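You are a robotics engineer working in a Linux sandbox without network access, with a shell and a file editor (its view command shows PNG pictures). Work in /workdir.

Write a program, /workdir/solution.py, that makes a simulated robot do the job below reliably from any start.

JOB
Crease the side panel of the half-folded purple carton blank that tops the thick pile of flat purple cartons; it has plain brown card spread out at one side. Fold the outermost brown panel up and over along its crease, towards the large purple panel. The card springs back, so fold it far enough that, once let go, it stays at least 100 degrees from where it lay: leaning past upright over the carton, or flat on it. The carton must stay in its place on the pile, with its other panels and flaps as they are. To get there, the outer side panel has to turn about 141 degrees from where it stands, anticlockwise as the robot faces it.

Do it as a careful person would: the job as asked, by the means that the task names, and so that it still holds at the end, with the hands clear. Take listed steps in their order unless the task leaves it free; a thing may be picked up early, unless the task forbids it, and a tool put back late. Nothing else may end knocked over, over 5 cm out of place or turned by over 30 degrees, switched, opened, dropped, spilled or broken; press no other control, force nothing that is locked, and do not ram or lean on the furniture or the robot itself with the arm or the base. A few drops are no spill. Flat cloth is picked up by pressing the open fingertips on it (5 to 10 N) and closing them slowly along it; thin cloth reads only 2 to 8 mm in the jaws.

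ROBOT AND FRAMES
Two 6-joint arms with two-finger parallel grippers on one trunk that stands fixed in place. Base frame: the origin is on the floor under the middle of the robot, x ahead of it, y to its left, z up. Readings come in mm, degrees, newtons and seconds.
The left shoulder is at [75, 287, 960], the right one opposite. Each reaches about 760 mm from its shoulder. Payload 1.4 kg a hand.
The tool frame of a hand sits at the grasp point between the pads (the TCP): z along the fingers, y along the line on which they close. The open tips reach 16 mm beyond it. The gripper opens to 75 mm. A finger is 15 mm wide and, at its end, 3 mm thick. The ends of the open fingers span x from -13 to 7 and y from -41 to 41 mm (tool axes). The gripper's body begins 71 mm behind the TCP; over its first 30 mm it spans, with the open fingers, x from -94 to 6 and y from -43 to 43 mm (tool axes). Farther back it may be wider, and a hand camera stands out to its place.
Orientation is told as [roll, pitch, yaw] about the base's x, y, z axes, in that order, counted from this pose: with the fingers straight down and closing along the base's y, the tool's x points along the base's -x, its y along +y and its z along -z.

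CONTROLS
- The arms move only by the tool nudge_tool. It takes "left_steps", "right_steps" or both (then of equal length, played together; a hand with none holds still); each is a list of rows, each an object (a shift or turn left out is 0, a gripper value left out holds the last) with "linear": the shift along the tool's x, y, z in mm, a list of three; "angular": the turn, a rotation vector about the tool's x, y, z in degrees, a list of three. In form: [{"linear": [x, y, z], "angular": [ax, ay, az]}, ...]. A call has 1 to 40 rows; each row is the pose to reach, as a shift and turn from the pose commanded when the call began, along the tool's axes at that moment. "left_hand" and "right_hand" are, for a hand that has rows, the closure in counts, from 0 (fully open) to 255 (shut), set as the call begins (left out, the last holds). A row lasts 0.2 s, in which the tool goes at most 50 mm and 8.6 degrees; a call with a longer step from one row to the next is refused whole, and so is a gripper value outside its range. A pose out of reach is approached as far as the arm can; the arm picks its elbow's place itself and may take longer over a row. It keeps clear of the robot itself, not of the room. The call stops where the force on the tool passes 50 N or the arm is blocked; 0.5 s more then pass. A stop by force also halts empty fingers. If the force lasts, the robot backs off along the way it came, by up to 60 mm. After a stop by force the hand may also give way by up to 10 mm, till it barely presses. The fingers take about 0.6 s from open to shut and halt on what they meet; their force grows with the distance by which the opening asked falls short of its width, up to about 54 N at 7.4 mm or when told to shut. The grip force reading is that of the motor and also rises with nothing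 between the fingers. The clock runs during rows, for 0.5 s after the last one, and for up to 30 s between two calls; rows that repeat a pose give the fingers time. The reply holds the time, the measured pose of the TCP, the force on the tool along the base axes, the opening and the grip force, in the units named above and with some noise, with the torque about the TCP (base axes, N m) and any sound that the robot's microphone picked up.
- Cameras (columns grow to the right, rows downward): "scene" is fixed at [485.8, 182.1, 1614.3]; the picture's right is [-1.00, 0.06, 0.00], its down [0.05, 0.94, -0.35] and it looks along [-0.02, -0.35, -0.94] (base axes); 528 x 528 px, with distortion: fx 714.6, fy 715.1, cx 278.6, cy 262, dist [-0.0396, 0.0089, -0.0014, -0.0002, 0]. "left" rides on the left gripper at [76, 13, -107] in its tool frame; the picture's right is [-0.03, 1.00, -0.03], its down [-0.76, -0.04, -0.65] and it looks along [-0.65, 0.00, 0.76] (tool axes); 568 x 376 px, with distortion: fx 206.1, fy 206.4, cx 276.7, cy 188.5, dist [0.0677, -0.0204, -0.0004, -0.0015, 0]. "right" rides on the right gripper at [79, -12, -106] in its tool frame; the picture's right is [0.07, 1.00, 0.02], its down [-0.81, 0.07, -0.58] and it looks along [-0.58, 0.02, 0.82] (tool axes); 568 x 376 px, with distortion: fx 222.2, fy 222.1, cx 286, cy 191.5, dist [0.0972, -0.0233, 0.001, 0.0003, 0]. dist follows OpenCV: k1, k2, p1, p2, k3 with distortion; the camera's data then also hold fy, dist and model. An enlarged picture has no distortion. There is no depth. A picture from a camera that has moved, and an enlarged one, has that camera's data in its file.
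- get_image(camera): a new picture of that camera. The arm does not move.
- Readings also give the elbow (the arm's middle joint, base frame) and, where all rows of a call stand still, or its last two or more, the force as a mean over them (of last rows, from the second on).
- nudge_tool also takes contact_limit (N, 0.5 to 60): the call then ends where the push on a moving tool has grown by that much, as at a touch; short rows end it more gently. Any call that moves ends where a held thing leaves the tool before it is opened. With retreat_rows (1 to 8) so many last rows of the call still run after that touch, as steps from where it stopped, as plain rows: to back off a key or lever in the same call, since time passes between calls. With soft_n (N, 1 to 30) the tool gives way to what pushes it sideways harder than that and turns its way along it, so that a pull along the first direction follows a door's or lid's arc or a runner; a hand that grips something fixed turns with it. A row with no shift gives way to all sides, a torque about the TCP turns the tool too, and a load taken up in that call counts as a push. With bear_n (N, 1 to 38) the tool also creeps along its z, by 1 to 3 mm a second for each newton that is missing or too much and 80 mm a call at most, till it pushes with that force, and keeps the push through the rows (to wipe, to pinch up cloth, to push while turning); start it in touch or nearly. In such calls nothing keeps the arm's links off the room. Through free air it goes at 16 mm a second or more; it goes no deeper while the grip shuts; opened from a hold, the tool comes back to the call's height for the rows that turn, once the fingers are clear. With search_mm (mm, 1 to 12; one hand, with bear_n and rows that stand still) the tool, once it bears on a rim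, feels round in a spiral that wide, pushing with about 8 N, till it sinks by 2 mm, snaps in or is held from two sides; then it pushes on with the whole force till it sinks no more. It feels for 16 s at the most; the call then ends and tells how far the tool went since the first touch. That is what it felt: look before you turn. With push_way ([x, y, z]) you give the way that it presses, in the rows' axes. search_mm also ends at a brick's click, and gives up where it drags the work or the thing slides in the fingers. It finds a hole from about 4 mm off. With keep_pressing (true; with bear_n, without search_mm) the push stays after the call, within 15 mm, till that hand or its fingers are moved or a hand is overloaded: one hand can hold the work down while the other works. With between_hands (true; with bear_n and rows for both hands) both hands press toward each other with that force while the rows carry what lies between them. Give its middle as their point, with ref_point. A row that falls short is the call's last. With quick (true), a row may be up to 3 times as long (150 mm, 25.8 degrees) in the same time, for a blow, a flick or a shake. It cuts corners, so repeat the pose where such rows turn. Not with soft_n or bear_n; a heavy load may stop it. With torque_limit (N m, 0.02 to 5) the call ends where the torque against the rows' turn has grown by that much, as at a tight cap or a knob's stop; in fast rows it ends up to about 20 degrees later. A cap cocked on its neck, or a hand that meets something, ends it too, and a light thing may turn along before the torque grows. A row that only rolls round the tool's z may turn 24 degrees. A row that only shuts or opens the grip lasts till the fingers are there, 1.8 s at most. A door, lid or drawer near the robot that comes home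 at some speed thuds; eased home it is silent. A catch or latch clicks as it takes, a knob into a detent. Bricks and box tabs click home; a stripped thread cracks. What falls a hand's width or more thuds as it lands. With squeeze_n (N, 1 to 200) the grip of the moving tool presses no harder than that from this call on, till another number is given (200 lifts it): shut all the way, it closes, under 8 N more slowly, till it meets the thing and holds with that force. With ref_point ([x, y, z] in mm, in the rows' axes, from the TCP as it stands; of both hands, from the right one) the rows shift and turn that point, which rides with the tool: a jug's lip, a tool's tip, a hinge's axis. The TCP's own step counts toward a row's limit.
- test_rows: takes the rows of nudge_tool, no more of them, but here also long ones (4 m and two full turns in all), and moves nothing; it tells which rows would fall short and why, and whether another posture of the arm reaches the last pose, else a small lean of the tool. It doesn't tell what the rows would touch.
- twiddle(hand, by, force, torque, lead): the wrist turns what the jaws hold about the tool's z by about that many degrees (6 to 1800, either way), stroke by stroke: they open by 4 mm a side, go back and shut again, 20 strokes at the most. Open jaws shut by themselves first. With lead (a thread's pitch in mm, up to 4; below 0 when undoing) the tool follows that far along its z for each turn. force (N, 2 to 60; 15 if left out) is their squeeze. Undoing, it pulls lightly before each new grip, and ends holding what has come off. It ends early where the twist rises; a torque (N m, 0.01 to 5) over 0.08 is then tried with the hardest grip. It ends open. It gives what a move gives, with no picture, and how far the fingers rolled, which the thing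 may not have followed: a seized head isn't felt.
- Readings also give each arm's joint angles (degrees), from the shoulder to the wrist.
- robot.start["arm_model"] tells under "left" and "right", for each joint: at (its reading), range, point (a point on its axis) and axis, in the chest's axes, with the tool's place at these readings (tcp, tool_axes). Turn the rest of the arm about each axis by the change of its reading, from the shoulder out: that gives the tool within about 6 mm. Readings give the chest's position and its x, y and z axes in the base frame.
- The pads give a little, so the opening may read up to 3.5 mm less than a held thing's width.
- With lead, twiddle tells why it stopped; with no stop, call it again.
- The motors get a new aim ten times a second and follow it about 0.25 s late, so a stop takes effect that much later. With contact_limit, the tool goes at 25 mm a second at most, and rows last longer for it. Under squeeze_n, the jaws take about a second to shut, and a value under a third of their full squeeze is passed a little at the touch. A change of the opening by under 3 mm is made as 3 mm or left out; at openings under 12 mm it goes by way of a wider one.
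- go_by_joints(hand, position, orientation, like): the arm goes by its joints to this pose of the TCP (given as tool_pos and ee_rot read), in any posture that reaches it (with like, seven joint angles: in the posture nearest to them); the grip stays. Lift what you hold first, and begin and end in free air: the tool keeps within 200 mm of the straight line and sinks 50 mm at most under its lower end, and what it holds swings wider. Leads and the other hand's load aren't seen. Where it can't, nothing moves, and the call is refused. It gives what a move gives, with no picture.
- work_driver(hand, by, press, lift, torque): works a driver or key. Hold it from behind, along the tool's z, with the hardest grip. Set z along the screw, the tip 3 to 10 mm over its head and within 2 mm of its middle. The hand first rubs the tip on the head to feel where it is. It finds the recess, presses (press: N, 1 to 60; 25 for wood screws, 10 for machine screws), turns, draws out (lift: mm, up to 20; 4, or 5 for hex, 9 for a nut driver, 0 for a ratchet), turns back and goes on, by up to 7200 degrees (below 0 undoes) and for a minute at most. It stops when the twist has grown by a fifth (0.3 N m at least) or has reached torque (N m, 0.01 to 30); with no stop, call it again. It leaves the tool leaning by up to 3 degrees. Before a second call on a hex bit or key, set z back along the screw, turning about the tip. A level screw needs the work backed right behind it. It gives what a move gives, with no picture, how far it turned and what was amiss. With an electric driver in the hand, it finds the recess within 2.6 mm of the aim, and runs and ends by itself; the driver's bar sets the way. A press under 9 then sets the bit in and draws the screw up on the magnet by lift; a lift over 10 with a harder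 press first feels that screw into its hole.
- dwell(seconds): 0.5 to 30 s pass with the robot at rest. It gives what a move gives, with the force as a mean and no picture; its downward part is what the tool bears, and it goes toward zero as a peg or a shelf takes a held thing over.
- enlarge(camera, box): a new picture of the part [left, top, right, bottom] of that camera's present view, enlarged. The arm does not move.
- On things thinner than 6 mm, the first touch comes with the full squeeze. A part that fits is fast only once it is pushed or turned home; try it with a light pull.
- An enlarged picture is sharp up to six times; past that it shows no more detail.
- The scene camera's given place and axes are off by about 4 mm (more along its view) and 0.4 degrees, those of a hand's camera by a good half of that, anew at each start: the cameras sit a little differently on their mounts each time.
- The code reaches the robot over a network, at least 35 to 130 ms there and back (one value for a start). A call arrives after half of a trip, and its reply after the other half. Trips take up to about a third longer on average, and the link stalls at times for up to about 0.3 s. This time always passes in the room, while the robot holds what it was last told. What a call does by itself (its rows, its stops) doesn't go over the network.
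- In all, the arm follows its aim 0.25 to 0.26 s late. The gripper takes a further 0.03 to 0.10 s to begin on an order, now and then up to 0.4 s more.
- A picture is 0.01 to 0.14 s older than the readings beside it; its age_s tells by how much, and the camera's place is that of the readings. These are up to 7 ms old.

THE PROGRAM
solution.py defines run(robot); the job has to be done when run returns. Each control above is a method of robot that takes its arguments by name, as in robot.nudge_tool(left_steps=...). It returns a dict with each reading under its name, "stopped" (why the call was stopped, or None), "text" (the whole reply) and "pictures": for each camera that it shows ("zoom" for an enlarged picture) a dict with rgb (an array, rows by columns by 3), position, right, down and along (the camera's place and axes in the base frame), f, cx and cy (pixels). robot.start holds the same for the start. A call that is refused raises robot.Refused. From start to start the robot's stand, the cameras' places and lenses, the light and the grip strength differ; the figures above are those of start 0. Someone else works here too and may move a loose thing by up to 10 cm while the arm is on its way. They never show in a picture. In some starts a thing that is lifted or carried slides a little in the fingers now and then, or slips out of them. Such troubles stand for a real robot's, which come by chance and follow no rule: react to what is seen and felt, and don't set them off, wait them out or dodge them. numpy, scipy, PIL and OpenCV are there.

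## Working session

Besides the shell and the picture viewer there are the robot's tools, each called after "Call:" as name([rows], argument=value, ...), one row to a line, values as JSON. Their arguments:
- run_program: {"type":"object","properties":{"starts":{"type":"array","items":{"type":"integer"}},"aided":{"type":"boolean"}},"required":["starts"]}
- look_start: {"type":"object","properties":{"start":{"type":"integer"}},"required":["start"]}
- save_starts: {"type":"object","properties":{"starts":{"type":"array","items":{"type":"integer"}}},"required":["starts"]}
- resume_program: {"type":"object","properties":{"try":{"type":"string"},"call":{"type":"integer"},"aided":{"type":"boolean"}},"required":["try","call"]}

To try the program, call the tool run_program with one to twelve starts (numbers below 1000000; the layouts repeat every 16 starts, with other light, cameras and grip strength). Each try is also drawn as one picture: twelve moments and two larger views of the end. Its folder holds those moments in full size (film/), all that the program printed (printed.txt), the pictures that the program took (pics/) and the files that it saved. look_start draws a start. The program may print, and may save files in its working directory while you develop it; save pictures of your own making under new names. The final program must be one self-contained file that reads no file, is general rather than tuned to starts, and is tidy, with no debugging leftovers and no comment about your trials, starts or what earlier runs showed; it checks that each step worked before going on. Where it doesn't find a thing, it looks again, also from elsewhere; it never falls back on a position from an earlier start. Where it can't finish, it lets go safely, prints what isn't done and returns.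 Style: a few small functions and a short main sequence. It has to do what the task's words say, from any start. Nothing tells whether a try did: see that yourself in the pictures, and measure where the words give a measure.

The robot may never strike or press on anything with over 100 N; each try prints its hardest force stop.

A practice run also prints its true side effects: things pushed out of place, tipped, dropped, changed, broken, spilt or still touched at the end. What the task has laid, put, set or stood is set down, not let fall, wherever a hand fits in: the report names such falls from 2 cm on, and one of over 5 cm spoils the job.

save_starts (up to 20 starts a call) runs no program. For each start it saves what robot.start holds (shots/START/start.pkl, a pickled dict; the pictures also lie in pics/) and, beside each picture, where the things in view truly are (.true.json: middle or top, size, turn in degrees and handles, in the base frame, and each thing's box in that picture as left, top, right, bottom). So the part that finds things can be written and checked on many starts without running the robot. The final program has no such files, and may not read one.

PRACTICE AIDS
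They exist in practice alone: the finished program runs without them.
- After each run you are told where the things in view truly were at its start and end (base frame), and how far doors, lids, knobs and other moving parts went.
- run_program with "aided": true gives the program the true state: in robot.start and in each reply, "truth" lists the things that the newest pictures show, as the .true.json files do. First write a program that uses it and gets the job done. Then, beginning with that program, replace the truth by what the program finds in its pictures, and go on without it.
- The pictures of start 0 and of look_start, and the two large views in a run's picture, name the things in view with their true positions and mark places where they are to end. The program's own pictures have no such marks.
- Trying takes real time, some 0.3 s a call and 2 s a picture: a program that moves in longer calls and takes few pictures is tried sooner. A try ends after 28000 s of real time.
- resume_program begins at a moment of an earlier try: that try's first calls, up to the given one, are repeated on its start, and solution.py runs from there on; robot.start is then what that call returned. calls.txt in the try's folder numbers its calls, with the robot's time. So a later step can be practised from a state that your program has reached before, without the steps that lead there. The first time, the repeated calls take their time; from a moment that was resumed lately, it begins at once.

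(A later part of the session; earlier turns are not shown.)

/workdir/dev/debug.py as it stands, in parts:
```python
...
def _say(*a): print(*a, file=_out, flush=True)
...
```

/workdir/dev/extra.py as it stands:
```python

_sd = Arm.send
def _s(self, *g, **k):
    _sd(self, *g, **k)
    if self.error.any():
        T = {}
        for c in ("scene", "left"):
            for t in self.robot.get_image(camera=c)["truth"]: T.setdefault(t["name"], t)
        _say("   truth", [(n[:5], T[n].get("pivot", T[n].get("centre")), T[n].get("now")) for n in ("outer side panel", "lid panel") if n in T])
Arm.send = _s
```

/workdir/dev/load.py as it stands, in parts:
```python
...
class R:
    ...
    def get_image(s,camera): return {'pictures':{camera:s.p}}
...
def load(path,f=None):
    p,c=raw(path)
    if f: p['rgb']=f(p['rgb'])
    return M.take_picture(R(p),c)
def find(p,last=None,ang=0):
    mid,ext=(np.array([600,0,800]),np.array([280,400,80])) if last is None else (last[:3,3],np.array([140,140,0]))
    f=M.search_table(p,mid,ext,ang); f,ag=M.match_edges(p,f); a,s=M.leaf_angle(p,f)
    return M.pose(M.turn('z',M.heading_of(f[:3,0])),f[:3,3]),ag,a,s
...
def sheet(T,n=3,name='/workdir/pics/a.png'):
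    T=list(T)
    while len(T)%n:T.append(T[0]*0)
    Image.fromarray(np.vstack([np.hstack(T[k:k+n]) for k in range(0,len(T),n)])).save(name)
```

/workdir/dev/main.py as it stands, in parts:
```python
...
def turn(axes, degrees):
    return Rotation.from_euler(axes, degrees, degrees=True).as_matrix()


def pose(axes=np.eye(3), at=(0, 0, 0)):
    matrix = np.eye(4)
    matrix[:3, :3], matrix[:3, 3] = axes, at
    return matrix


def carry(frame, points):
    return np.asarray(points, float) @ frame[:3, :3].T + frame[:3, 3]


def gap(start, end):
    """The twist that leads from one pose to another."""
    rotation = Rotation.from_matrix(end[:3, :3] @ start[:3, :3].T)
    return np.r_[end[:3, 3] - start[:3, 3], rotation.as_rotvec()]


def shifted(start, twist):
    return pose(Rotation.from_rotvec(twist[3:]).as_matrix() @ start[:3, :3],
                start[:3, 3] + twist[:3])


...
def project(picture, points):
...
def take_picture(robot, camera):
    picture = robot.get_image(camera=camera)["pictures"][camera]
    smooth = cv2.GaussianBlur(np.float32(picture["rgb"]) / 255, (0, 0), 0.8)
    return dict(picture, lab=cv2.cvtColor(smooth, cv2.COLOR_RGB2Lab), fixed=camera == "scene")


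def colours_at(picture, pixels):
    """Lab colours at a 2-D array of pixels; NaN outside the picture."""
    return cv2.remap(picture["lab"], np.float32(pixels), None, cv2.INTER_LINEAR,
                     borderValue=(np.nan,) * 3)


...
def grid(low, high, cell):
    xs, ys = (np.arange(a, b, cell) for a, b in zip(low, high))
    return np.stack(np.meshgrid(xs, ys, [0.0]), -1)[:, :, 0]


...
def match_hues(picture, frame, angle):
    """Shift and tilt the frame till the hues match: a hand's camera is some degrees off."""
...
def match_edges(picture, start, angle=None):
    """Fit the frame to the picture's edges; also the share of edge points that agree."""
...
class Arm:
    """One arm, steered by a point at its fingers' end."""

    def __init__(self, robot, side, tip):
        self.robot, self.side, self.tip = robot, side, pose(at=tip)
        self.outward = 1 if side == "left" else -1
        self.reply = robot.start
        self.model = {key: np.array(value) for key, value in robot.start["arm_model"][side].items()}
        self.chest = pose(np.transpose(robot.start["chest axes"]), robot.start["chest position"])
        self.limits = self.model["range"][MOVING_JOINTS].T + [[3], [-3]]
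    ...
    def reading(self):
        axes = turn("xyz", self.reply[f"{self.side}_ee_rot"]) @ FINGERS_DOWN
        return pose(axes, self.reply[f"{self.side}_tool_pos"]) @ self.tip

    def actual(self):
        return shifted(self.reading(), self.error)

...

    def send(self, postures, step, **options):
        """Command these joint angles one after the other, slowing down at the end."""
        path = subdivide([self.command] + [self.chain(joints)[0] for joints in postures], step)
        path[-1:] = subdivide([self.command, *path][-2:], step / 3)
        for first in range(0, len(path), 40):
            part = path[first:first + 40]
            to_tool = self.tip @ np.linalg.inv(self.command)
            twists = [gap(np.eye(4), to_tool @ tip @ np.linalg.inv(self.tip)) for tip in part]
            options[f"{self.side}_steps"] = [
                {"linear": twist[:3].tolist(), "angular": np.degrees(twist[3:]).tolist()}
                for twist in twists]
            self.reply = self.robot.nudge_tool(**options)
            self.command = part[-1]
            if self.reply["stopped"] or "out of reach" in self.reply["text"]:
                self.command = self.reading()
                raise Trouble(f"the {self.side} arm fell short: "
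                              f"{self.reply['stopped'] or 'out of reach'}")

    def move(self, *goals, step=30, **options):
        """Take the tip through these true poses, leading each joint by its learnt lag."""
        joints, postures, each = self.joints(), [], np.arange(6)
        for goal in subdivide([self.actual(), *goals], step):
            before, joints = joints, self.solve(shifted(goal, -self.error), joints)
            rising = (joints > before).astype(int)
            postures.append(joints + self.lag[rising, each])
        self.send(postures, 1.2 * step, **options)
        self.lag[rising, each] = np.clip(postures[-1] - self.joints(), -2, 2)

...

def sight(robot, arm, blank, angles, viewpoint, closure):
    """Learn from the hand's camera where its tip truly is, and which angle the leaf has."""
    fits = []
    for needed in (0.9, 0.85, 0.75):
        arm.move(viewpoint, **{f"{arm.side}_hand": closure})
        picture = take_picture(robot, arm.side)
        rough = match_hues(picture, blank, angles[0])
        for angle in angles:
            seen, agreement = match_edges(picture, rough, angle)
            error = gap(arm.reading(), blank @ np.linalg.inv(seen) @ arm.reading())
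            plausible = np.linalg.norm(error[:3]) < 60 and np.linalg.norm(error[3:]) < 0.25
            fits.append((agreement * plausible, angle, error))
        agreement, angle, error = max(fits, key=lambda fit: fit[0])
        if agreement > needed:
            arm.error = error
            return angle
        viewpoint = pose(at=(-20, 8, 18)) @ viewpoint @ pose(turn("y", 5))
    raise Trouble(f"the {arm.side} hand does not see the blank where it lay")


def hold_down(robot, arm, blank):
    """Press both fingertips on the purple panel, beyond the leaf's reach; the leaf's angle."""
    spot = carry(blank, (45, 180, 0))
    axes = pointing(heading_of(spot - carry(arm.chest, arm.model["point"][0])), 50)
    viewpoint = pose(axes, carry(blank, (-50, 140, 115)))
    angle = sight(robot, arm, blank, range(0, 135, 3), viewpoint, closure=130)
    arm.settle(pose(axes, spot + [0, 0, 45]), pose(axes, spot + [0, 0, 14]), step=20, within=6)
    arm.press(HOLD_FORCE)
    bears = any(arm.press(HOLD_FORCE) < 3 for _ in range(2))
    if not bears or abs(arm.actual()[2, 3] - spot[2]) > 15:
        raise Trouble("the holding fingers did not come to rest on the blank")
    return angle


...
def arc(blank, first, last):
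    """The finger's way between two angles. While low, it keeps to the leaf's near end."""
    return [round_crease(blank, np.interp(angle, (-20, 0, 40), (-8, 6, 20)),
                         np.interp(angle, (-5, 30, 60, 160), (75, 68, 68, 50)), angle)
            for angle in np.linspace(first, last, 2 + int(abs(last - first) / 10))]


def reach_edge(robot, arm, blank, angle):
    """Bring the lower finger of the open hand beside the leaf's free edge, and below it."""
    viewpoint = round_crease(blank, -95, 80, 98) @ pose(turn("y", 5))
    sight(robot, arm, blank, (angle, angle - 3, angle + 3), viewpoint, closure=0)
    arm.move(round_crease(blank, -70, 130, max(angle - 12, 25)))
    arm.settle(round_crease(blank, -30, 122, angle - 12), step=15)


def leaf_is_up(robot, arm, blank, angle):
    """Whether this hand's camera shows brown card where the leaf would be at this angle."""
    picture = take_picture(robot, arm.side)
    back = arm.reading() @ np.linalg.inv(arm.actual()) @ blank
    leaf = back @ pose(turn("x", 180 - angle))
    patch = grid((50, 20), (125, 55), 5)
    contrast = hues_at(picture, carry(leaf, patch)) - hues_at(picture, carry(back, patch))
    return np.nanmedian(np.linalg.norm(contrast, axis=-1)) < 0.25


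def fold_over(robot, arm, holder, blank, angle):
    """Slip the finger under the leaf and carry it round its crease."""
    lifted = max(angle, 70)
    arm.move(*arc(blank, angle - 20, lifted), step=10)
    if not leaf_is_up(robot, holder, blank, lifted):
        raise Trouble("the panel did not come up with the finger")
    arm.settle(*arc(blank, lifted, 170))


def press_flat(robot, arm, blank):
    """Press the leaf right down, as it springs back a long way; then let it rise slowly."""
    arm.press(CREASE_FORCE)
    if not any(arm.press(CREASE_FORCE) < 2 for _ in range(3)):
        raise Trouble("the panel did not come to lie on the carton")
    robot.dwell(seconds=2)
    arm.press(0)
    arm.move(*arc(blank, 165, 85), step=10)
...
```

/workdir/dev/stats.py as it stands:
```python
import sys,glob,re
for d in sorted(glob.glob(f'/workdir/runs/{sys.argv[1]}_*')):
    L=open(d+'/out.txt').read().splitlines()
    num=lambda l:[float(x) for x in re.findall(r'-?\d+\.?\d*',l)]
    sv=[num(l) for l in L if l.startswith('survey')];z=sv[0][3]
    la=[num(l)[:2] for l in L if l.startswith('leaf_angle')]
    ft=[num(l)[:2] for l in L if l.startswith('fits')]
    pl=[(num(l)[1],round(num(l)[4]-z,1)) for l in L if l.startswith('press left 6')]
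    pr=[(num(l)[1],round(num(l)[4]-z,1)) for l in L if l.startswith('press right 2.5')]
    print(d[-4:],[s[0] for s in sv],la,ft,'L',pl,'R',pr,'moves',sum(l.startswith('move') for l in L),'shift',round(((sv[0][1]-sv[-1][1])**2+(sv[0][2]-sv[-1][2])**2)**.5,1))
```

View /workdir/pics/a.png

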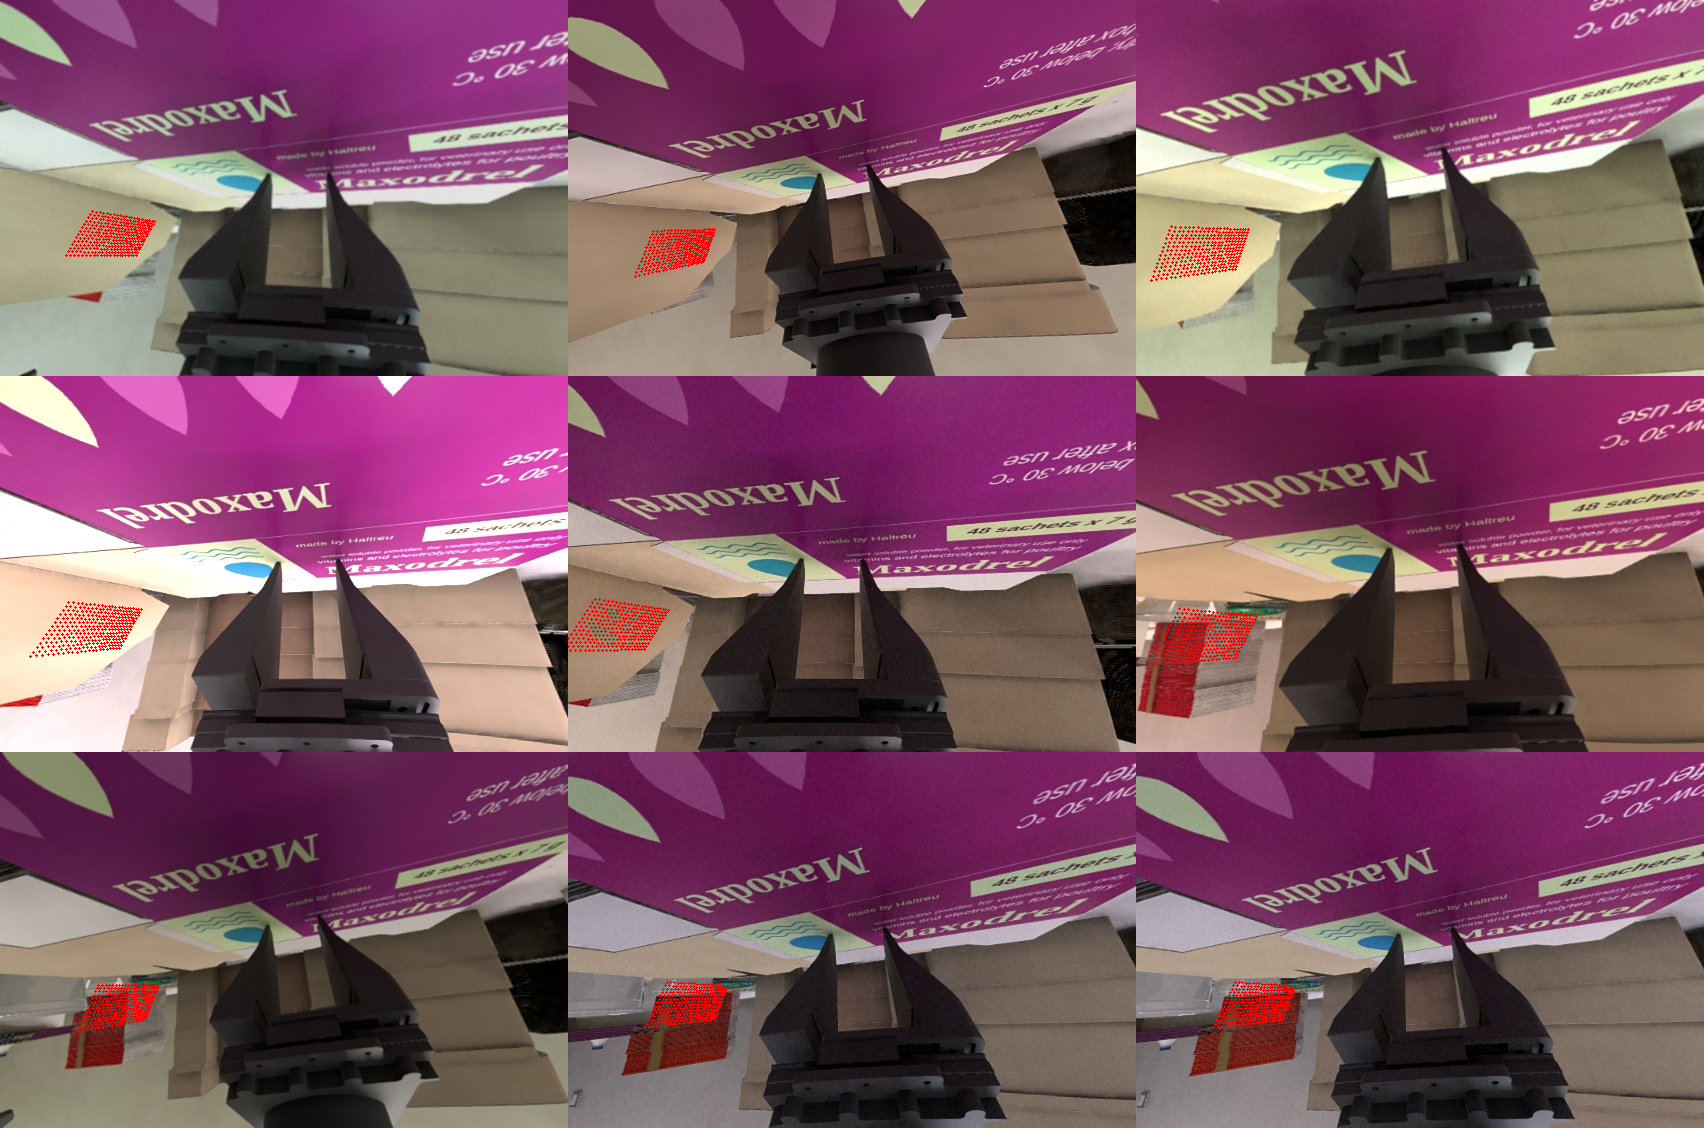

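```bash
cd /workdir/dev && python3 - <<'E'
s=open('main.py').read()
old=s[s.index('def leaf_is_up'):s.index('def fold_over')]
s=s.replace(old,'''def leaf_is_missing(robot, arm, blank, angle):
    """Whether this hand's camera shows clutter, not plain card, where the leaf should stand."""
    picture = take_picture(robot, arm.side)
    leaf = arm.reading() @ np.linalg.inv(arm.actual()) @ blank @ pose(turn("x", -angle))
    patch = carry(leaf, grid((50, -60), (115, -20), 3))
    lightness = colours_at(picture, project(picture, patch))[..., 0]
    return np.nanpercentile(abs(np.diff(lightness, axis=0)), 90) > 0.1 * np.nanmean(lightness)


''').replace("if not leaf_is_up(","if leaf_is_missing(")
open('main.py','w').write(s)
t=s.replace("closure=130","closure=0").replace("(45, 180, 0)","(45, 196, 0)").replace("(-50, 140, 115)","(-50, 145, 115)")
open('../solution.py','w').write(t+open('debug.py').read())
E
python3 - <<'E'
import sys;sys.path.insert(0,'/workdir/dev')
from load import *
import pickle
for e in pickle.load(open('/workdir/dev/mid.pkl','rb')):
    p=load(e['f']);L=M.colours_at(p,M.project(p,M.carry(e['frame']@M.pose(M.turn('x',-70)),M.grid((50,-60),(115,-20),3))))[...,0]
    print(e['up'],round(float(np.nanpercentile(abs(np.diff(L,axis=0)),90)/np.nanmean(L)),3),end='; ')
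E
echo; python3 u4.py 0 90 280 320
```

```text
1 0.025; 1 0.02; 1 0.02; 1 0.014; 1 0.016; 1 0.02; 1 0.018; 1 0.019; 1 0.018; 1 0.024; 1 0.021; 1 0.015; 1 0.026; 1 0.017; 1 0.022; 1 0.019; 1 0.016; 1 0.017; 1 0.025; 1 0.016; 1 0.02; 1 0.021; 1 0.014; 1 0.023; 1 0.025; 1 0.013; 1 0.013; 1 0.021; 0 0.179; 0 0.235; 0 0.348; 0 0.338; 
left 0 good 36/36 ag min [0.93 0.95 0.96 0.96] err max 0.2 margin 0.05 bad []
left 90 good 36/36 ag min [0.91 0.92 0.93 0.94] err max 0.3 margin 0.04 bad []
left 280 good 36/36 ag min [0.89 0.9  0.91 0.93] err max 1.0 margin 0.04 bad []
left 320 good 34/36 ag min [0.84 0.85 0.87 0.88] err max 0.6 margin 0.00 bad [('017_start106007', 0.78, 1.0, 0.48), ('021_start215007', 0.65, 0.0, 8.42)]
right 0 good 21/22 ag min [0.83 0.83 0.84 0.84] err max 4.3 margin 0.00 bad [('014_start56/039', 0.87, 0.0, 7.9)]
right 90 good 20/22 ag min [0.87 0.88 0.89 0.89] err max 3.8 margin 0.00 bad [('014_start32/039', 0.68, 0.0, 6.18), ('014_start56/039', 0.87, 0.0, 7.64)]
right 280 good 22/22 ag min [0.71 0.75 0.75 0.76] err max 4.4 margin 0.00 bad []
right 320 good 18/22 ag min [0.68 0.72 0.73 0.74] err max 5.2 margin 0.00 bad [('014_start32/014', 0.71, 0.0, 6.71), ('014_start32/039', 0.7, 0.0, 7.93), ('017_start107014', 0.65, 0.0, 18.82), ('017_start118014', 0.68, 0.0, 16.54)]
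```

Call:
run_program(starts=[210,213,209,107])

```text
start 210: the program ran to its end; ended at 72 s after 28 calls; force stops 0; side effects: none; picture: runs/022_start210/film.png
truly, at the start (base frame, mm): outer side panel middle [686.0, 52.0, 798.0], turned to -0.5 degrees (shut 0.0, open 180.0); tuck flap middle [525.0, 305.0, 798.0], turned to -0.0 degrees (shut 0.0, open 90.0); lid panel middle [585.0, 307.0, 799.0], turned to 0.4 degrees (shut 0.0, open -90.0); outer dust flap middle [615.0, 49.0, 798.0], turned to -0.0 degrees (shut 0.0, open 90.0); glue tab middle [682.0, 187.0, 799.0], turned to -0.0 degrees (shut 0.0, open 90.0); carton blank middle [681.0, 216.0, 798.0], turned -88.0 degrees
truly, at the end (base frame, mm): outer side panel middle [690.0, 126.0, 839.0], turned to 121.6 degrees (shut 0.0, open 180.0); tuck flap middle [526.0, 303.0, 799.0], turned to 0.0 degrees (shut 0.0, open 90.0); lid panel middle [586.0, 307.0, 799.0], turned to 0.1 degrees (shut 0.0, open -90.0); tuck flap middle [724.0, -300.0, 861.0], turned to 0.0 degrees (shut 0.0, open 90.0); tuck flap middle [725.0, -299.0, 860.0], turned to 0.0 degrees (shut 0.0, open 90.0); front panel middle [678.0, 313.0, 799.0], turned to 180.0 degrees (shut 180.0, open 0.0); outer dust flap middle [619.0, 122.0, 840.0], turned to -0.0 degrees (shut 0.0, open 90.0); glued carton middle [651.0, 265.0, 797.0], turned -86.0 degrees; glued carton middle [651.0, 270.0, 794.0], turned -87.0 degrees; glued carton middle [653.0, 274.0, 789.0], turned -88.0 degrees; glued carton middle [653.0, 265.0, 792.0], turned -87.0 degrees; glued carton middle [654.0, 277.0, 785.0], turned -88.0 degrees; glued carton middle [658.0, 267.0, 787.0], turned -87.0 degrees; glued carton middle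 [658.0, 281.0, 780.0], turned -89.0 degrees; carton blank middle [684.0, 219.0, 798.0], turned -86.0 degrees; glued carton middle [662.0, 270.0, 782.0], turned -86.0 degrees
truly, parts that move: outer side panel turns from 0 (shut) to 180 (open) degrees: -0.5 at the start, -0.9 to 180.1 on the way, 121.6 at the end; tuck flap turns from 0 (shut) to 90 (open) degrees: -0 at the start, -0 to -0 on the way, 0 at the end; lid panel turns from 0 (shut) to -90 (open) degrees: 0.4 at the start, 0.1 to 0.4 on the way, 0.1 at the end; outer dust flap turns from 0 (shut) to 90 (open) degrees: -0 at the start, -0 to -0 on the way, -0 at the end; glue tab turns from 0 (shut) to 90 (open) degrees: -0 at the start, -0.2 to -0 on the way, -0.2 at the end; front panel turns from 180 (shut) to 0 (open) degrees: 180 at the start, 180 to 180.1 on the way, 180 at the end; tuck flap turns from 0 (shut) to 90 (open) degrees: -0 at the start, -0 to -0 on the way, -0 at the end; tuck flap turns from 0 (shut) to 90 (open) degrees: 0 at the start, 0 to 0 on the way, 0 at the end
Folded: the panel stays at 121 degrees.

start 213: the program ran to its end; ended at 69 s after 28 calls; force stops 0; side effects: none; picture: runs/022_start213/film.png
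truly, at the start (base frame, mm): outer side panel middle [626.0, 31.0, 804.0], turned to -0.5 degrees (shut 0.0, open 180.0); tuck flap middle [463.0, 282.0, 804.0], turned to -0.0 degrees (shut 0.0, open 90.0); lid panel middle [523.0, 285.0, 805.0], turned to 0.4 degrees (shut 0.0, open -90.0); carton blank middle [619.0, 195.0, 804.0], turned -87.0 degrees; outer dust flap middle [555.0, 27.0, 804.0], turned to -0.0 degrees (shut 0.0, open 90.0); front panel middle [615.0, 289.0, 805.0], turned to 180.0 degrees (shut 180.0, open 0.0); glue tab middle [620.0, 165.0, 805.0], turned to -0.0 degrees (shut 0.0, open 90.0); glued carton middle [587.0, 241.0, 803.0], turned -87.0 degrees; glued carton middle [588.0, 247.0, 800.0], turned -88.0 degrees; glued carton middle [590.0, 243.0, 798.0], turned -87.0 degrees; glued carton middle [591.0, 252.0, 795.0], turned -88.0 degrees; glued carton middle [591.0, 255.0, 791.0], turned -88.0 degrees; glued carton middle [595.0, 245.0, 793.0], turned -86.0 degrees; glued carton middle [595.0, 259.0, 786.0], turned -88.0 degrees; glued carton middle [600.0, 248.0, 788.0], turned -86.0 degrees; glued carton middle [599.0, 262.0, 779.0], turned -89.0 degrees
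truly, at the end (base frame, mm): outer side panel middle [627.0, 104.0, 845.0], turned to 121.6 degrees (shut 0.0, open 180.0); tuck flap middle [462.0, 280.0, 805.0], turned to 0.0 degrees (shut 0.0, open 90.0); lid panel middle [522.0, 285.0, 805.0], turned to 0.1 degrees (shut 0.0, open -90.0); tuck flap middle [660.0, -372.0, 867.0], turned to 0.0 degrees (shut 0.0, open 90.0); front panel middle [614.0, 291.0, 805.0], turned to 180.0 degrees (shut 180.0, open 0.0); glued carton middle [588.0, 243.0, 803.0], turned -86.0 degrees; glued carton middle [587.0, 247.0, 800.0], turned -88.0 degrees; glued carton middle [590.0, 252.0, 795.0], turned -88.0 degrees; glued carton middle [590.0, 244.0, 798.0], turned -87.0 degrees; glued carton middle [591.0, 255.0, 791.0], turned -88.0 degrees; glued carton middle [595.0, 246.0, 793.0], turned -86.0 degrees; glued carton middle [595.0, 260.0, 786.0], turned -88.0 degrees; glued carton middle [600.0, 248.0, 788.0], turned -86.0 degrees; glued carton middle [601.0, 263.0, 781.0], turned -88.0 degrees; outer dust flap middle [556.0, 100.0, 846.0], turned to -0.0 degrees (shut 0.0, open 90.0); carton blank middle [621.0, 197.0, 804.0], turned -86.0 degrees
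truly, parts that move: outer side panel turns from 0 (shut) to 180 (open) degrees: -0.5 at the start, -0.9 to 180.1 on the way, 121.6 at the end; tuck flap turns from 0 (shut) to 90 (open) degrees: -0 at the start, -0 to -0 on the way, 0 at the end; lid panel turns from 0 (shut) to -90 (open) degrees: 0.4 at the start, 0.1 to 0.4 on the way, 0.1 at the end; outer dust flap turns from 0 (shut) to 90 (open) degrees: -0 at the start, -0 to -0 on the way, -0 at the end; front panel turns from 180 (shut) to 0 (open) degrees: 180 at the start, 180 to 180 on the way, 180 at the end; glue tab turns from 0 (shut) to 90 (open) degrees: -0 at the start, -0.2 to -0 on the way, -0.2 at the end; tuck flap turns from 0 (shut) to 90 (open) degrees: -0 at the start, -0 to -0 on the way, -0 at the end; tuck flap turns from 0 (shut) to 90 (open) degrees: 0 at the start, 0 to 0 on the way, 0 at the end
Folded: the panel stays at 120 degrees.

start 209: the program ran to its end; ended at 74 s after 29 calls; force stops 0; side effects: none; picture: runs/022_start209/film.png
truly, at the start (base frame, mm): outer side panel middle [700.0, 46.0, 807.0], turned to -0.5 degrees (shut 0.0, open 180.0); tuck flap middle [538.0, 298.0, 808.0], turned to -0.0 degrees (shut 0.0, open 90.0); lid panel middle [598.0, 301.0, 809.0], turned to 0.4 degrees (shut 0.0, open -90.0); outer dust flap middle [629.0, 43.0, 807.0], turned to -0.0 degrees (shut 0.0, open 90.0)
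truly, at the end (base frame, mm): outer side panel middle [701.0, 118.0, 849.0], turned to 121.6 degrees (shut 0.0, open 180.0); tuck flap middle [538.0, 296.0, 808.0], turned to 0.0 degrees (shut 0.0, open 90.0); lid panel middle [598.0, 300.0, 809.0], turned to 0.1 degrees (shut 0.0, open -90.0); front panel middle [690.0, 305.0, 809.0], turned to 180.0 degrees (shut 180.0, open 0.0); outer dust flap middle [629.0, 114.0, 850.0], turned to -0.0 degrees (shut 0.0, open 90.0); glued carton middle [663.0, 257.0, 806.0], turned -87.0 degrees; glued carton middle [664.0, 263.0, 804.0], turned -87.0 degrees; glued carton middle [643.0, 266.0, 771.0], turned -125.0 degrees; glued carton middle [665.0, 268.0, 799.0], turned -88.0 degrees; glued carton middle [665.0, 259.0, 802.0], turned -87.0 degrees; glued carton middle [643.0, 256.0, 773.0], turned -121.0 degrees; glued carton middle [665.0, 285.0, 783.0], turned -89.0 degrees; tuck flap middle [740.0, -421.0, 871.0], turned to 0.0 degrees (shut 0.0, open 90.0); glued carton middle [670.0, 261.0, 797.0], turned -87.0 degrees; glued carton middle [670.0, 275.0, 790.0], turned -89.0 degrees; carton blank middle [696.0, 211.0, 808.0], turned -87.0 degrees
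truly, parts that move: outer side panel turns from 0 (shut) to 180 (open) degrees: -0.5 at the start, -0.8 to 180.1 on the way, 121.6 at the end; tuck flap turns from 0 (shut) to 90 (open) degrees: -0 at the start, -0 to -0 on the way, 0 at the end; lid panel turns from 0 (shut) to -90 (open) degrees: 0.4 at the start, 0.1 to 0.4 on the way, 0.1 at the end; outer dust flap turns from 0 (shut) to 90 (open) degrees: -0 at the start, -0 to -0 on the way, -0 at the end; front panel turns from 180 (shut) to 0 (open) degrees: 180 at the start, 180 to 180.1 on the way, 180 at the end; tuck flap turns from 0 (shut) to 90 (open) degrees: -0 at the start, -0 to -0 on the way, -0 at the end; tuck flap turns from 0 (shut) to 90 (open) degrees: 0 at the start, 0 to 0 on the way, 0 at the end; glue tab turns from 0 (shut) to 90 (open) degrees: -0 at the start, -0.2 to -0 on the way, -0.2 at the end
Folded: the panel stays at 121 degrees.

start 107: the program ran to its end; ended at 80 s after 30 calls; force stops 0; side effects: none; picture: runs/022_start107/film.png
truly, at the start (base frame, mm): outer side panel middle [682.0, -85.0, 797.0], turned to -0.5 degrees (shut 0.0, open 180.0); tuck flap middle [544.0, 181.0, 798.0], turned to -0.0 degrees (shut 0.0, open 90.0); lid panel middle [604.0, 178.0, 798.0], turned to 0.4 degrees (shut 0.0, open -90.0); outer dust flap middle [610.0, -82.0, 797.0], turned to -0.0 degrees (shut 0.0, open 90.0); carton blank middle [691.0, 79.0, 798.0], turned -93.0 degrees; front panel middle [696.0, 173.0, 799.0], turned to 180.0 degrees (shut 180.0, open 0.0); glue tab middle [689.0, 49.0, 798.0], turned to -0.0 degrees (shut 0.0, open 90.0); glued carton middle [664.0, 128.0, 796.0], turned -93.0 degrees; glued carton middle [665.0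, 134.0, 794.0], turned -94.0 degrees; glued carton middle [667.0, 130.0, 791.0], turned -93.0 degrees; glued carton middle [668.0, 139.0, 789.0], turned -94.0 degrees; glued carton middle [669.0, 141.0, 784.0], turned -94.0 degrees; glued carton middle [672.0, 131.0, 787.0], turned -92.0 degrees
truly, at the end (base frame, mm): outer side panel middle [686.0, -13.0, 839.0], turned to 121.5 degrees (shut 0.0, open 180.0); tuck flap middle [544.0, 182.0, 799.0], turned to 0.0 degrees (shut 0.0, open 90.0); tuck flap middle [634.0, -506.0, 860.0], turned to 0.0 degrees (shut 0.0, open 90.0); tuck flap middle [635.0, -504.0, 859.0], turned to 0.0 degrees (shut 0.0, open 90.0); lid panel middle [603.0, 179.0, 799.0], turned to 0.1 degrees (shut 0.0, open -90.0); lid panel middle [693.0, -499.0, 861.0], turned to 0.5 degrees (shut 0.0, open -90.0); lid panel middle [694.0, -497.0, 860.0], turned to 0.2 degrees (shut 0.0, open -90.0); rag middle [692.0, -344.0, 760.0], its own corners [[642.0, -325.0, 760.0], [660.0, -403.0, 760.0], [750.0, -366.0, 760.0], [726.0, -303.0, 760.0]], 100% lying open; glue tub middle [701.0, -215.0, 795.0], turned -120.0 degrees; rag middle [730.0, -356.0, 763.0], its own corners [[684.0, -311.0, 761.0], [663.0, -399.0, 761.0], [816.0, -398.0, 760.0], [797.0, -296.0, 775.0]], 100% lying open; front panel middle [696.0, 174.0, 798.0], turned to 180.0 degrees (shut 180.0, open 0.0); outer dust flap middle [615.0, -9.0, 839.0], turned to -0.0 degrees (shut 0.0, open 90.0)
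truly, parts that move: outer side panel turns from 0 (shut) to 180 (open) degrees: -0.5 at the start, -0.9 to 180.1 on the way, 121.5 at the end; tuck flap turns from 0 (shut) to 90 (open) degrees: -0 at the start, -0 to -0 on the way, 0 at the end; lid panel turns from 0 (shut) to -90 (open) degrees: 0.4 at the start, 0.1 to 0.4 on the way, 0.1 at the end; outer dust flap turns from 0 (shut) to 90 (open) degrees: -0 at the start, -0 to -0 on the way, -0 at the end; front panel turns from 180 (shut) to 0 (open) degrees: 180 at the start, 180 to 180.1 on the way, 180 at the end; glue tab turns from 0 (shut) to 90 (open) degrees: -0 at the start, -0.2 to -0 on the way, -0.2 at the end; tuck flap turns from 0 (shut) to 90 (open) degrees: -0 at the start, -0 to -0 on the way, -0 at the end; tuck flap turns from 0 (shut) to 90 (open) degrees: 0 at the start, 0 to 0 on the way, 0 at the end
Folded: the panel stays at 120 degrees.
```

```bash
cd /workdir && python3 dev/stats.py 022; cat runs/022_start210/out.txt | cut -c1-150; cd dev; python3 - <<'E'
from load import *
def cam(p): return M.pose(np.array([p['right'],p['down'],p['along']]).T,p['position'])
CT=np.linalg.inv(M.pose(np.array([[0,1,0],[-.79,0,-.613],[-.613,0,.79]]).T,(77,0,-107)))@M.pose(at=(7,0,16))
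T=[]
for d in sorted(glob.glob('/workdir/runs/022_*')):
    S=sorted(glob.glob(d+'/pics/*scene.png'))[1];L=sorted(glob.glob(d+'/pics/*left.png'))
    b=find(load(S))[0];p=load(L[-2]);seen=M.match_edges(p,M.match_hues(p,b,0),0)[0];q=load(L[-1])
    t0=cam(p)@CT;t1=cam(q)@CT;f=t1@np.linalg.inv(M.shifted(t1,M.gap(t0,b@np.linalg.inv(seen)@t0)))@b
    a=q['rgb'].copy()
    for x,y in M.project(q,M.carry(f@M.pose(M.turn('x',-70)),M.grid((50,-60),(115,-20),3))).reshape(-1,2):cv2.circle(a,(int(x),int(y)),1,(255,0,0),-1)
    T.append(a)
sheet(T,2)
E
```

```text
t107 [1.0, 1.0] [[0.0, 0.94], [120.0, 0.88]] [[0.97, 0.0], [0.98, 0.0]] L [(4.0, 4.2), (0.1, 4.1)] R [(6.6, 1.0), (0.4, 0.6)] moves 18 shift 1.5
t209 [1.0, 1.0] [[0.0, 0.92], [121.0, 0.88]] [[0.99, 0.0], [0.93, 0.0]] L [(11.5, 0.0), (0.8, -0.8)] R [(2.7, 4.1), (0.0, 4.1)] moves 17 shift 4.7
t210 [1.0, 1.0] [[5.0, 0.94], [121.0, 0.91]] [[0.95, 0.0], [0.95, 0.0]] L [(17.3, -1.3), (0.8, -2.1)] R [(5.6, 2.0), (0.5, 1.6)] moves 16 shift 7.3
t213 [1.0, 1.0] [[1.0, 0.93], [120.0, 0.88]] [[0.99, 0.0], [0.95, 0.0]] L [(14.4, 2.4), (0.5, 1.9)] R [(7.8, 0.8), (0.0, 0.8)] moves 16 shift 4.9
move left t=2.7 miss [ 0.4 -0.5  0.3] [0.1 0.2 0.2] F [4.2, 1.5, 2.1] [] (0.0s)
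move right t=5.7 miss [-0.5  0.9  0.8] [-0.3  0.1 -0.1] F [1.4, 1.1, 0.4] [] (0.0s)
take_picture scene (0.1s)
survey agree 1.00 [639.1  96.6 802.7]
leaf_angle 5 0.94 (0.3s)
move left t=10.4 miss [-2.3  3.5  5.2] [-0.2 -0.1  0.1] F [-7.3, 0.2, -1.6] [] (0.1s)
take_picture left (0.0s)
fits [(0.95, 0), (0.92, 3), (0.89, 18)]
sight left angle 0 error [-1.9  1.3 -2.1] [0.8 2.8 0.6] (2.6s)
move left t=15.8 miss [ 1.7 -2.2  2. ] [ 0.1 -0.6  0.1] F [-0.1, 0.5, 2.8] [] (0.1s)
press left 6 sank 17.3 at [667.2 292.5 801.4] F [-0.9, -0.6, 4.1] (0.0s)
press left 6 sank 0.8 at [667.  293.7 800.6] F [-1.6, -0.5, 5.1] (0.0s)
move right t=24.9 miss [-1.2 -3.4  2.3] [-0.2 -0.1  0.2] F [-4.0, -3.5, 1.6] [] (0.1s)
take_picture right (0.0s)
fits [(0.95, 0), (0.93, -3), (0.88, 3)]
sight right angle 0 error [-2.2 -3.1  6.2] [1.3 0.1 0.3] (0.9s)
move right t=27.8 miss [ 0.8 -2.  -6.2] [-0.4  0.6  0.1] F [0.8, 1.2, 1.4] [] (0.0s)
move right t=29.9 miss [ 4.6  2.3 10.5] [ 0.5 -0.8 -0. ] F [-4.7, -1.6, 3.9] [] (0.0s)
move right t=31.9 miss [0.7 1.7 0.7] [ 0.3 -0.7  0.1] F [0.3, 1.3, 1.2] [] (0.0s)
move right t=38.3 miss [ 0.3 -3.4  0.6] [ 0.  -0.2 -0.4] F [-8.7, -6.3, 0.6] [] (0.1s)
take_picture left (0.0s)
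move right t=42.2 miss [0.9 1.4 4.5] [ 0.1 -0.1 -0.2] F [-7.5, -6.6, 3.0] [] (0.1s)
move right t=43.5 miss [ 0.7 -0.9 -1.1] [-0.1 -0.1 -0.1] F [6.8, 4.4, -2.1] [] (0.0s)
press right 2.5 sank 5.6 at [654.8 144.4 804.7] F [-5.9, -4.3, 2.0] (0.0s)
press right 2.5 sank 0.5 at [654.  144.8 804.3] F [-3.4, -2.5, 3.4] (0.0s)
press right 0 sank -2.0 at [655.1 146.  806.2] F [4.9, 2.0, -0.6] (0.0s)
move right t=54.7 miss [ -4.3  -0.3 -14.7] [-1.   1.8  0.2] F [6.5, 5.1, -2.1] [] (0.1s)
move right t=57.9 miss [-3.2 -2.3 -3.6] [-0.3 -0.   0.4] F [1.1, 0.2, -4.8] [] (0.1s)
press left 0 sank -3.0 at [668.  295.5 803.7] F [-3.2, 0.1, 0.8] (0.0s)
move left t=63.9 miss [ 2.6 -1.  -6.4] [ 0.1  0.1 -0.2] F [9.5, -0.3, 0.6] [] (0.1s)
move left t=66.8 miss [-2.1 -0.7  2.5] [ 0.2 -0.2 -0. ] F [3.7, 1.2, 2.1] [] (0.0s)
move right t=71.5 miss [2.3 1.3 3.4] [ 0.4 -0.8  0. ] F [-1.3, 0.1, -2.2] [] (0.1s)
take_picture scene (0.0s)
survey agree 1.00 [646.3  98.  803. ]
leaf_angle 121 0.91 (0.3s)
```

View /workdir/pics/a.png

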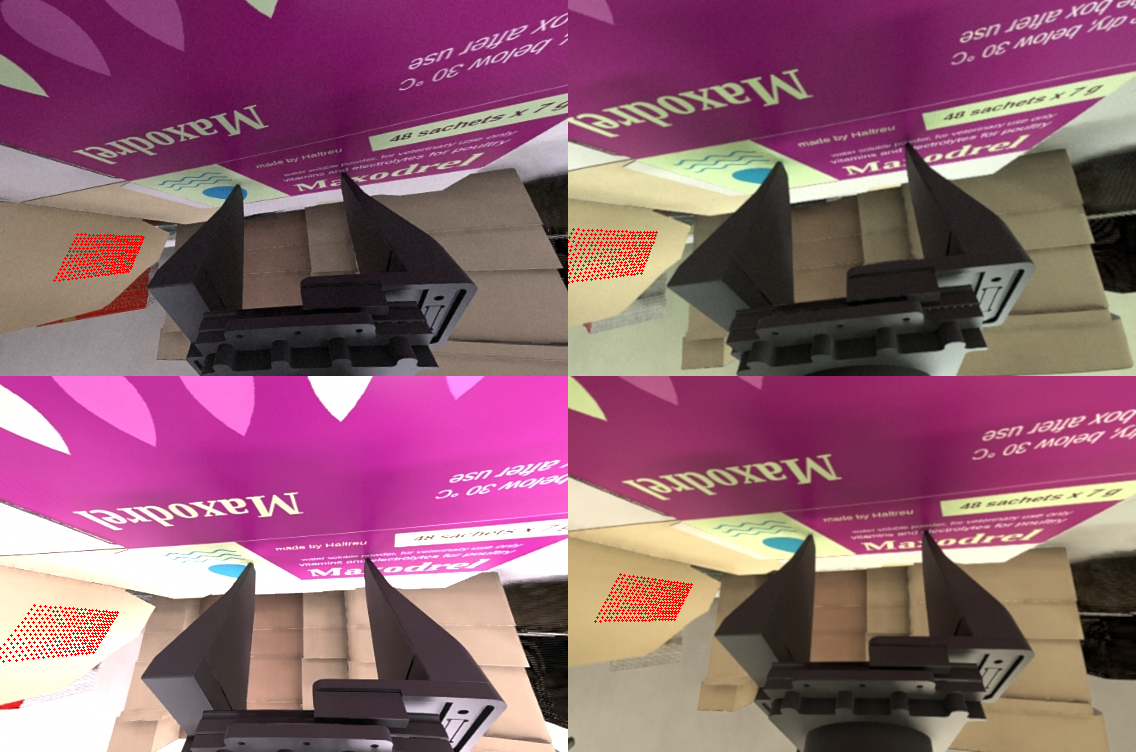

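View /workdir/runs/022_start107/film.png

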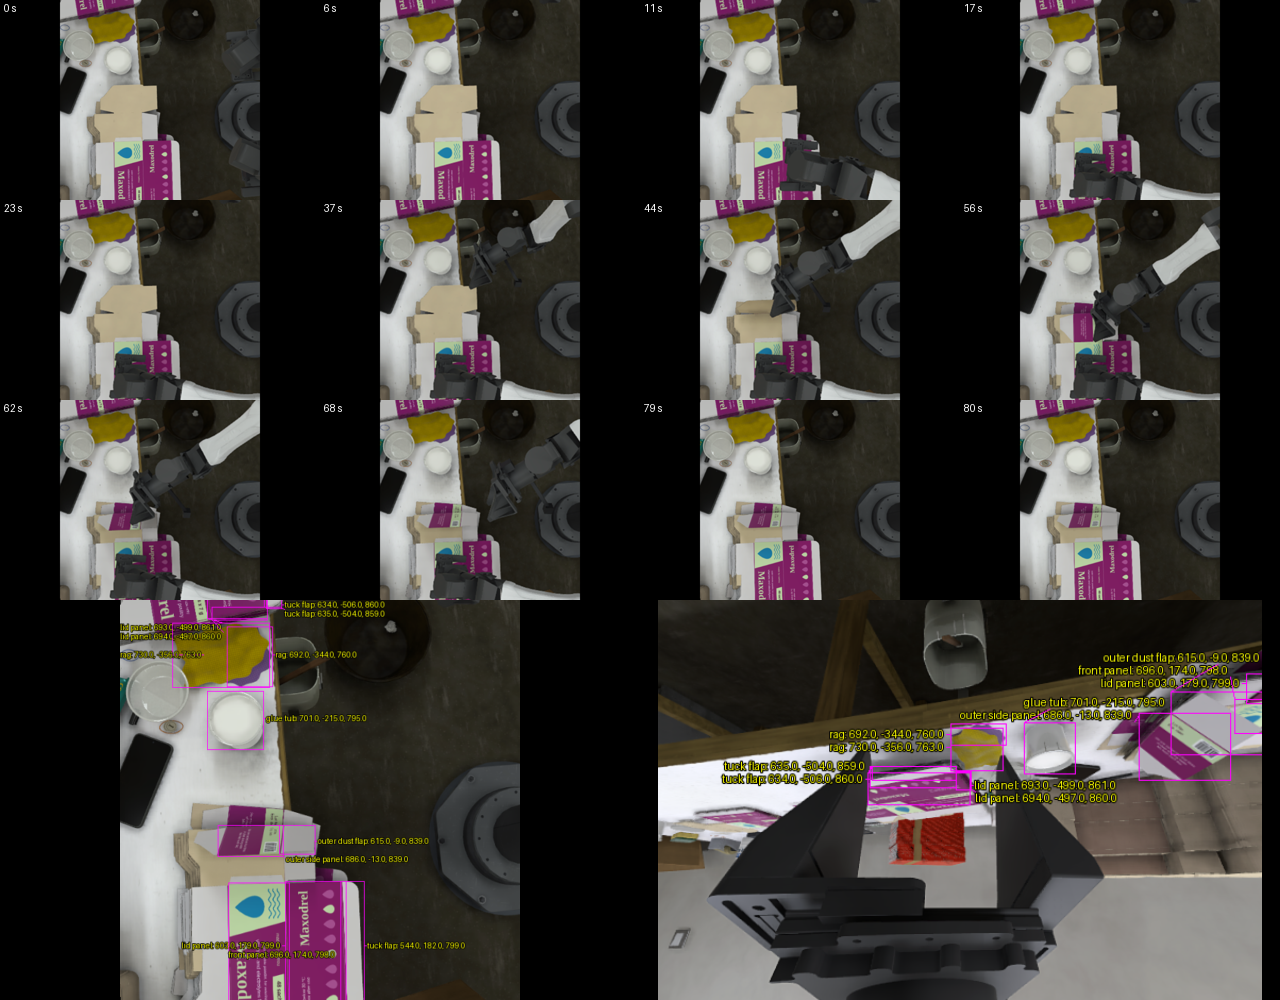

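```bash
cd /workdir && sed -n '/^def round_crease/,/^def leaf_is_up/p;/^def fold_over/,/^def press_flat/p' runs/017_start100/solution.py; cd dev; python3 - <<'E'
s=open('main.py').read()
s=s.replace("(45, 180, 0)","(45, 192, 0)").replace("(-50, 140, 115)","(-50, 145, 115)")
s=s.replace(", viewpoint, closure=130)",", viewpoint)").replace(", viewpoint, closure=0)",", viewpoint)").replace("viewpoint, closure):","viewpoint):")
s=s.replace('arm.move(viewpoint, **{f"{arm.side}_hand": closure})','arm.move(viewpoint)')
s=s.replace("def send(self, postures, step, **options)","def send(self, postures, step)").replace("def move(self, *goals, step=30, **options)","def move(self, *goals, step=30)").replace("self.send(postures, 1.2 * step, **options)","self.send(postures, 1.2 * step)")
s=s.replace('''            options[f"{self.side}_steps"] = [
                {"linear": twist[:3].tolist(), "angular": np.degrees(twist[3:]).tolist()}
                for twist in twists]
            self.reply = self.robot.nudge_tool(**options)
''','''            rows = [{"linear": twist[:3].tolist(), "angular": np.degrees(twist[3:]).tolist()}
                    for twist in twists]
            order = {f"{self.side}_steps": rows, f"{self.side}_hand": 0}
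            self.reply = self.robot.nudge_tool(**order)
''').replace('"""One arm, steered by a point at its fingers\' end."""','"""One arm with its hand open, steered by a point at the fingers\' end."""')
s=s.replace("90) > 0.1 * np","90) > 0.08 * np")
open('main.py','w').write(s)
open('extra.py','w').write('''

def fold_over(robot, arm, holder, blank, angle):
    path = arc(blank, angle - 20, 70)
    for g in [None] + path:
        if g is not None: arm.move(g, step=10)
        T = {t["name"]: t for t in robot.get_image(camera="scene")["truth"]}
        for t in robot.get_image(camera="right")["truth"]: T.setdefault(t["name"], t)
        t = T.get("outer side panel", {})
        _say("   truth", t.get("pivot"), t.get("now"), "tip", (np.linalg.inv(blank) @ arm.actual())[:3, 3].round(1))
    raise SystemExit
_r2 = run
def run(robot):
    try: _r2(robot)
    except SystemExit: pass
''')
E
cat main.py debug.py extra.py > ../solution.py
```

```text
def round_crease(blank, along, radius, angle):
    """A pose of the folding finger: its flat inner face is a ramp parallel to the crease."""
    slant = np.interp(angle, (30, 150), (28, 35))
    axes = turn("zx", (slant, -38)) @ pointing(0, 0) @ turn("z", 90)
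    return blank @ pose(axes, folded([(along, -radius)], angle)[0])


def arc(blank, first, last):
    """The finger's way between two angles. While low, it keeps to the leaf's near end."""
    return [round_crease(blank, np.interp(angle, (-20, 0, 40), (-8, 6, 20)),
                         np.interp(angle, (60, 160), (68, 50)), angle)
            for angle in np.linspace(first, last, 2 + int(abs(last - first) / 10))]


def reach_under(robot, arm, blank, angle):
    """Bring the lower finger of the open hand round the leaf's free edge and under it."""
    viewpoint = round_crease(blank, -95, 80, 98) @ pose(turn("y", 5))
    sight(robot, arm, blank, (angle, angle - 3, angle + 3), viewpoint, closure=0)
    arm.move(round_crease(blank, -70, 130, max(angle - 12, 25)))
    arm.settle(round_crease(blank, -30, 122, angle - 12), step=15)
    arm.settle(arc(blank, angle - 20, angle)[0])


def leaf_is_up(robot, arm, blank, angle):
def fold_over(robot, arm, holder, blank, angle):
    """Carry the leaf round its crease and press it flat, as it springs back a long way."""
    lifted = max(angle, 70)
    arm.move(*arc(blank, angle - 20, lifted), step=10)
    if not leaf_is_up(robot, holder, blank, lifted):
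        raise Trouble("the panel did not come up with the finger")
    arm.settle(*arc(blank, lifted, 170))
    arm.press(CREASE_FORCE)
    if not any(arm.press(CREASE_FORCE) < 2 for _ in range(3)):
        raise Trouble("the panel did not come to lie on the carton")
    robot.dwell(seconds=2)
    arm.press(0)
    arm.move(*arc(blank, 165, 85), step=10)


def withdraw(arm, blank):
    """Draw the finger out along the crease, and rise once it is clear of the leaf."""
    here = np.linalg.inv(blank) @ arm.actual()
    x, y, z = here[:3, 3]
    arm.move(*(blank @ pose(here[:3, :3], (min(x, -85), y, height)) for height in (z, max(z, 140))),
             step=20)


def let_go(arm):
    arm.press(0)
    arm.move(pose(at=(0, 0, 20)) @ arm.actual(), pose(at=(-60, 0, 120)) @ arm.actual(), step=15)


def crease(robot, holder, folder, blank):
    """One go at the fold. Whether or not it works, both hands leave the card gently."""
    try:
        angle = hold_down(robot, holder, blank)
        try:
            reach_under(robot, folder, blank, angle)
            fold_over(robot, folder, holder, blank, angle)
        finally:
            withdraw(folder, blank)
    except (Trouble, robot.Refused) as trouble:
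        print(f"Fold broken off: {trouble}.")
    let_go(holder)


def run(robot):
    arms = Arm(robot, "left", (7, 0, 16)), Arm(robot, "right", (5, -40, 16))
    try:
        blank, angle = survey(robot, arms)
        for _ in range(ATTEMPTS):
            crease(robot, *arms, blank)
            before = blank
            blank, angle = survey(robot, arms, before, 120)
            shift = np.linalg.norm(gap(before, blank)[:2])
            if shift > SHIFT_LIMIT:
                print(f"The carton seems to have shifted by {shift:.0f} mm.")
            if angle >= WANTED_ANGLE + ANGLE_MARGIN:
                print(f"Folded: the panel stays at {angle} degrees.")
                return
        print(f"Not done: the panel stays at only {angle} degrees.")
    except (Trouble, robot.Refused) as trouble:
        print(f"The fold is not done, or not confirmed: {trouble}.")


# ---- development logging ----
import pickle as _pk, time as _time, traceback as _tb
_out = open("out.txt", "w")
_LOG = []
def _say(*a): print(*a, file=_out, flush=True)
def _wrap(owner, name, after):
    get = owner.get if isinstance(owner, dict) else lambda n: getattr(owner, n)
    f = get(name)
    def g(*a, **k):
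        t = _time.process_time(); r = f(*a, **k); _say(name, after(r, *a), f"({_time.process_time()-t:.1f}s)"); return r
    owner.__setitem__(name, g) if isinstance(owner, dict) else setattr(owner, name, g)
def _tw(t): return f"{t[:3].round(1)} {np.degrees(t[3:]).round(1)}"
def _extra(s): return [k for k in s.reply if not k.startswith(("left_", "right_", "chest")) and "joints allow" not in k and k not in ("stopped", "text", "t", "truth", "pictures")]
_wrap(Arm, "move", lambda r, s, *g: f"{s.side} t={s.reply['t']} miss {_tw(gap(g[-1], s.actual()))} F {s.reply[s.side+'_contact_force']} {_extra(s)}")
_wrap(Arm, "press", lambda r, s, f: f"{s.side} {f} sank {r:.1f} at {s.actual()[:3,3].round(1)} F {s.reply[s.side+'_contact_force']}")
_me = match_edges; _FITS = []
def match_edges(p, f, a=None):
    r = _me(p, f, a)
    if a is None: _say(f"survey agree {r[1]:.2f} {r[0][:3,3].round(1)}")
    else: _FITS.append((round(float(r[1]), 2), a))
    if a == 132 or (len(_FITS) == 3 and _FITS[1][1] < _FITS[0][1]): _say("fits", sorted(_FITS)[::-1][:3]); _FITS.clear()
    return r
_wrap(globals(), "leaf_angle", lambda r, *a: f"{r[0]} {r[1]:.2f}")
_wrap(globals(), "sight", lambda r, rb, arm, *a: f"{arm.side} angle {r} error {_tw(arm.error)}")
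_wrap(globals(), "take_picture", lambda r, rb, c: (_LOG.append((len(_LOG), c, {"pictures": {c: {k: v for k, v in r.items() if k != "lab"}}})), c)[1])
_run = run
def run(robot):
    np.set_printoptions(suppress=True)
    try: _run(robot)
    finally: _pk.dump(_LOG, open("log.pkl", "wb"))
```

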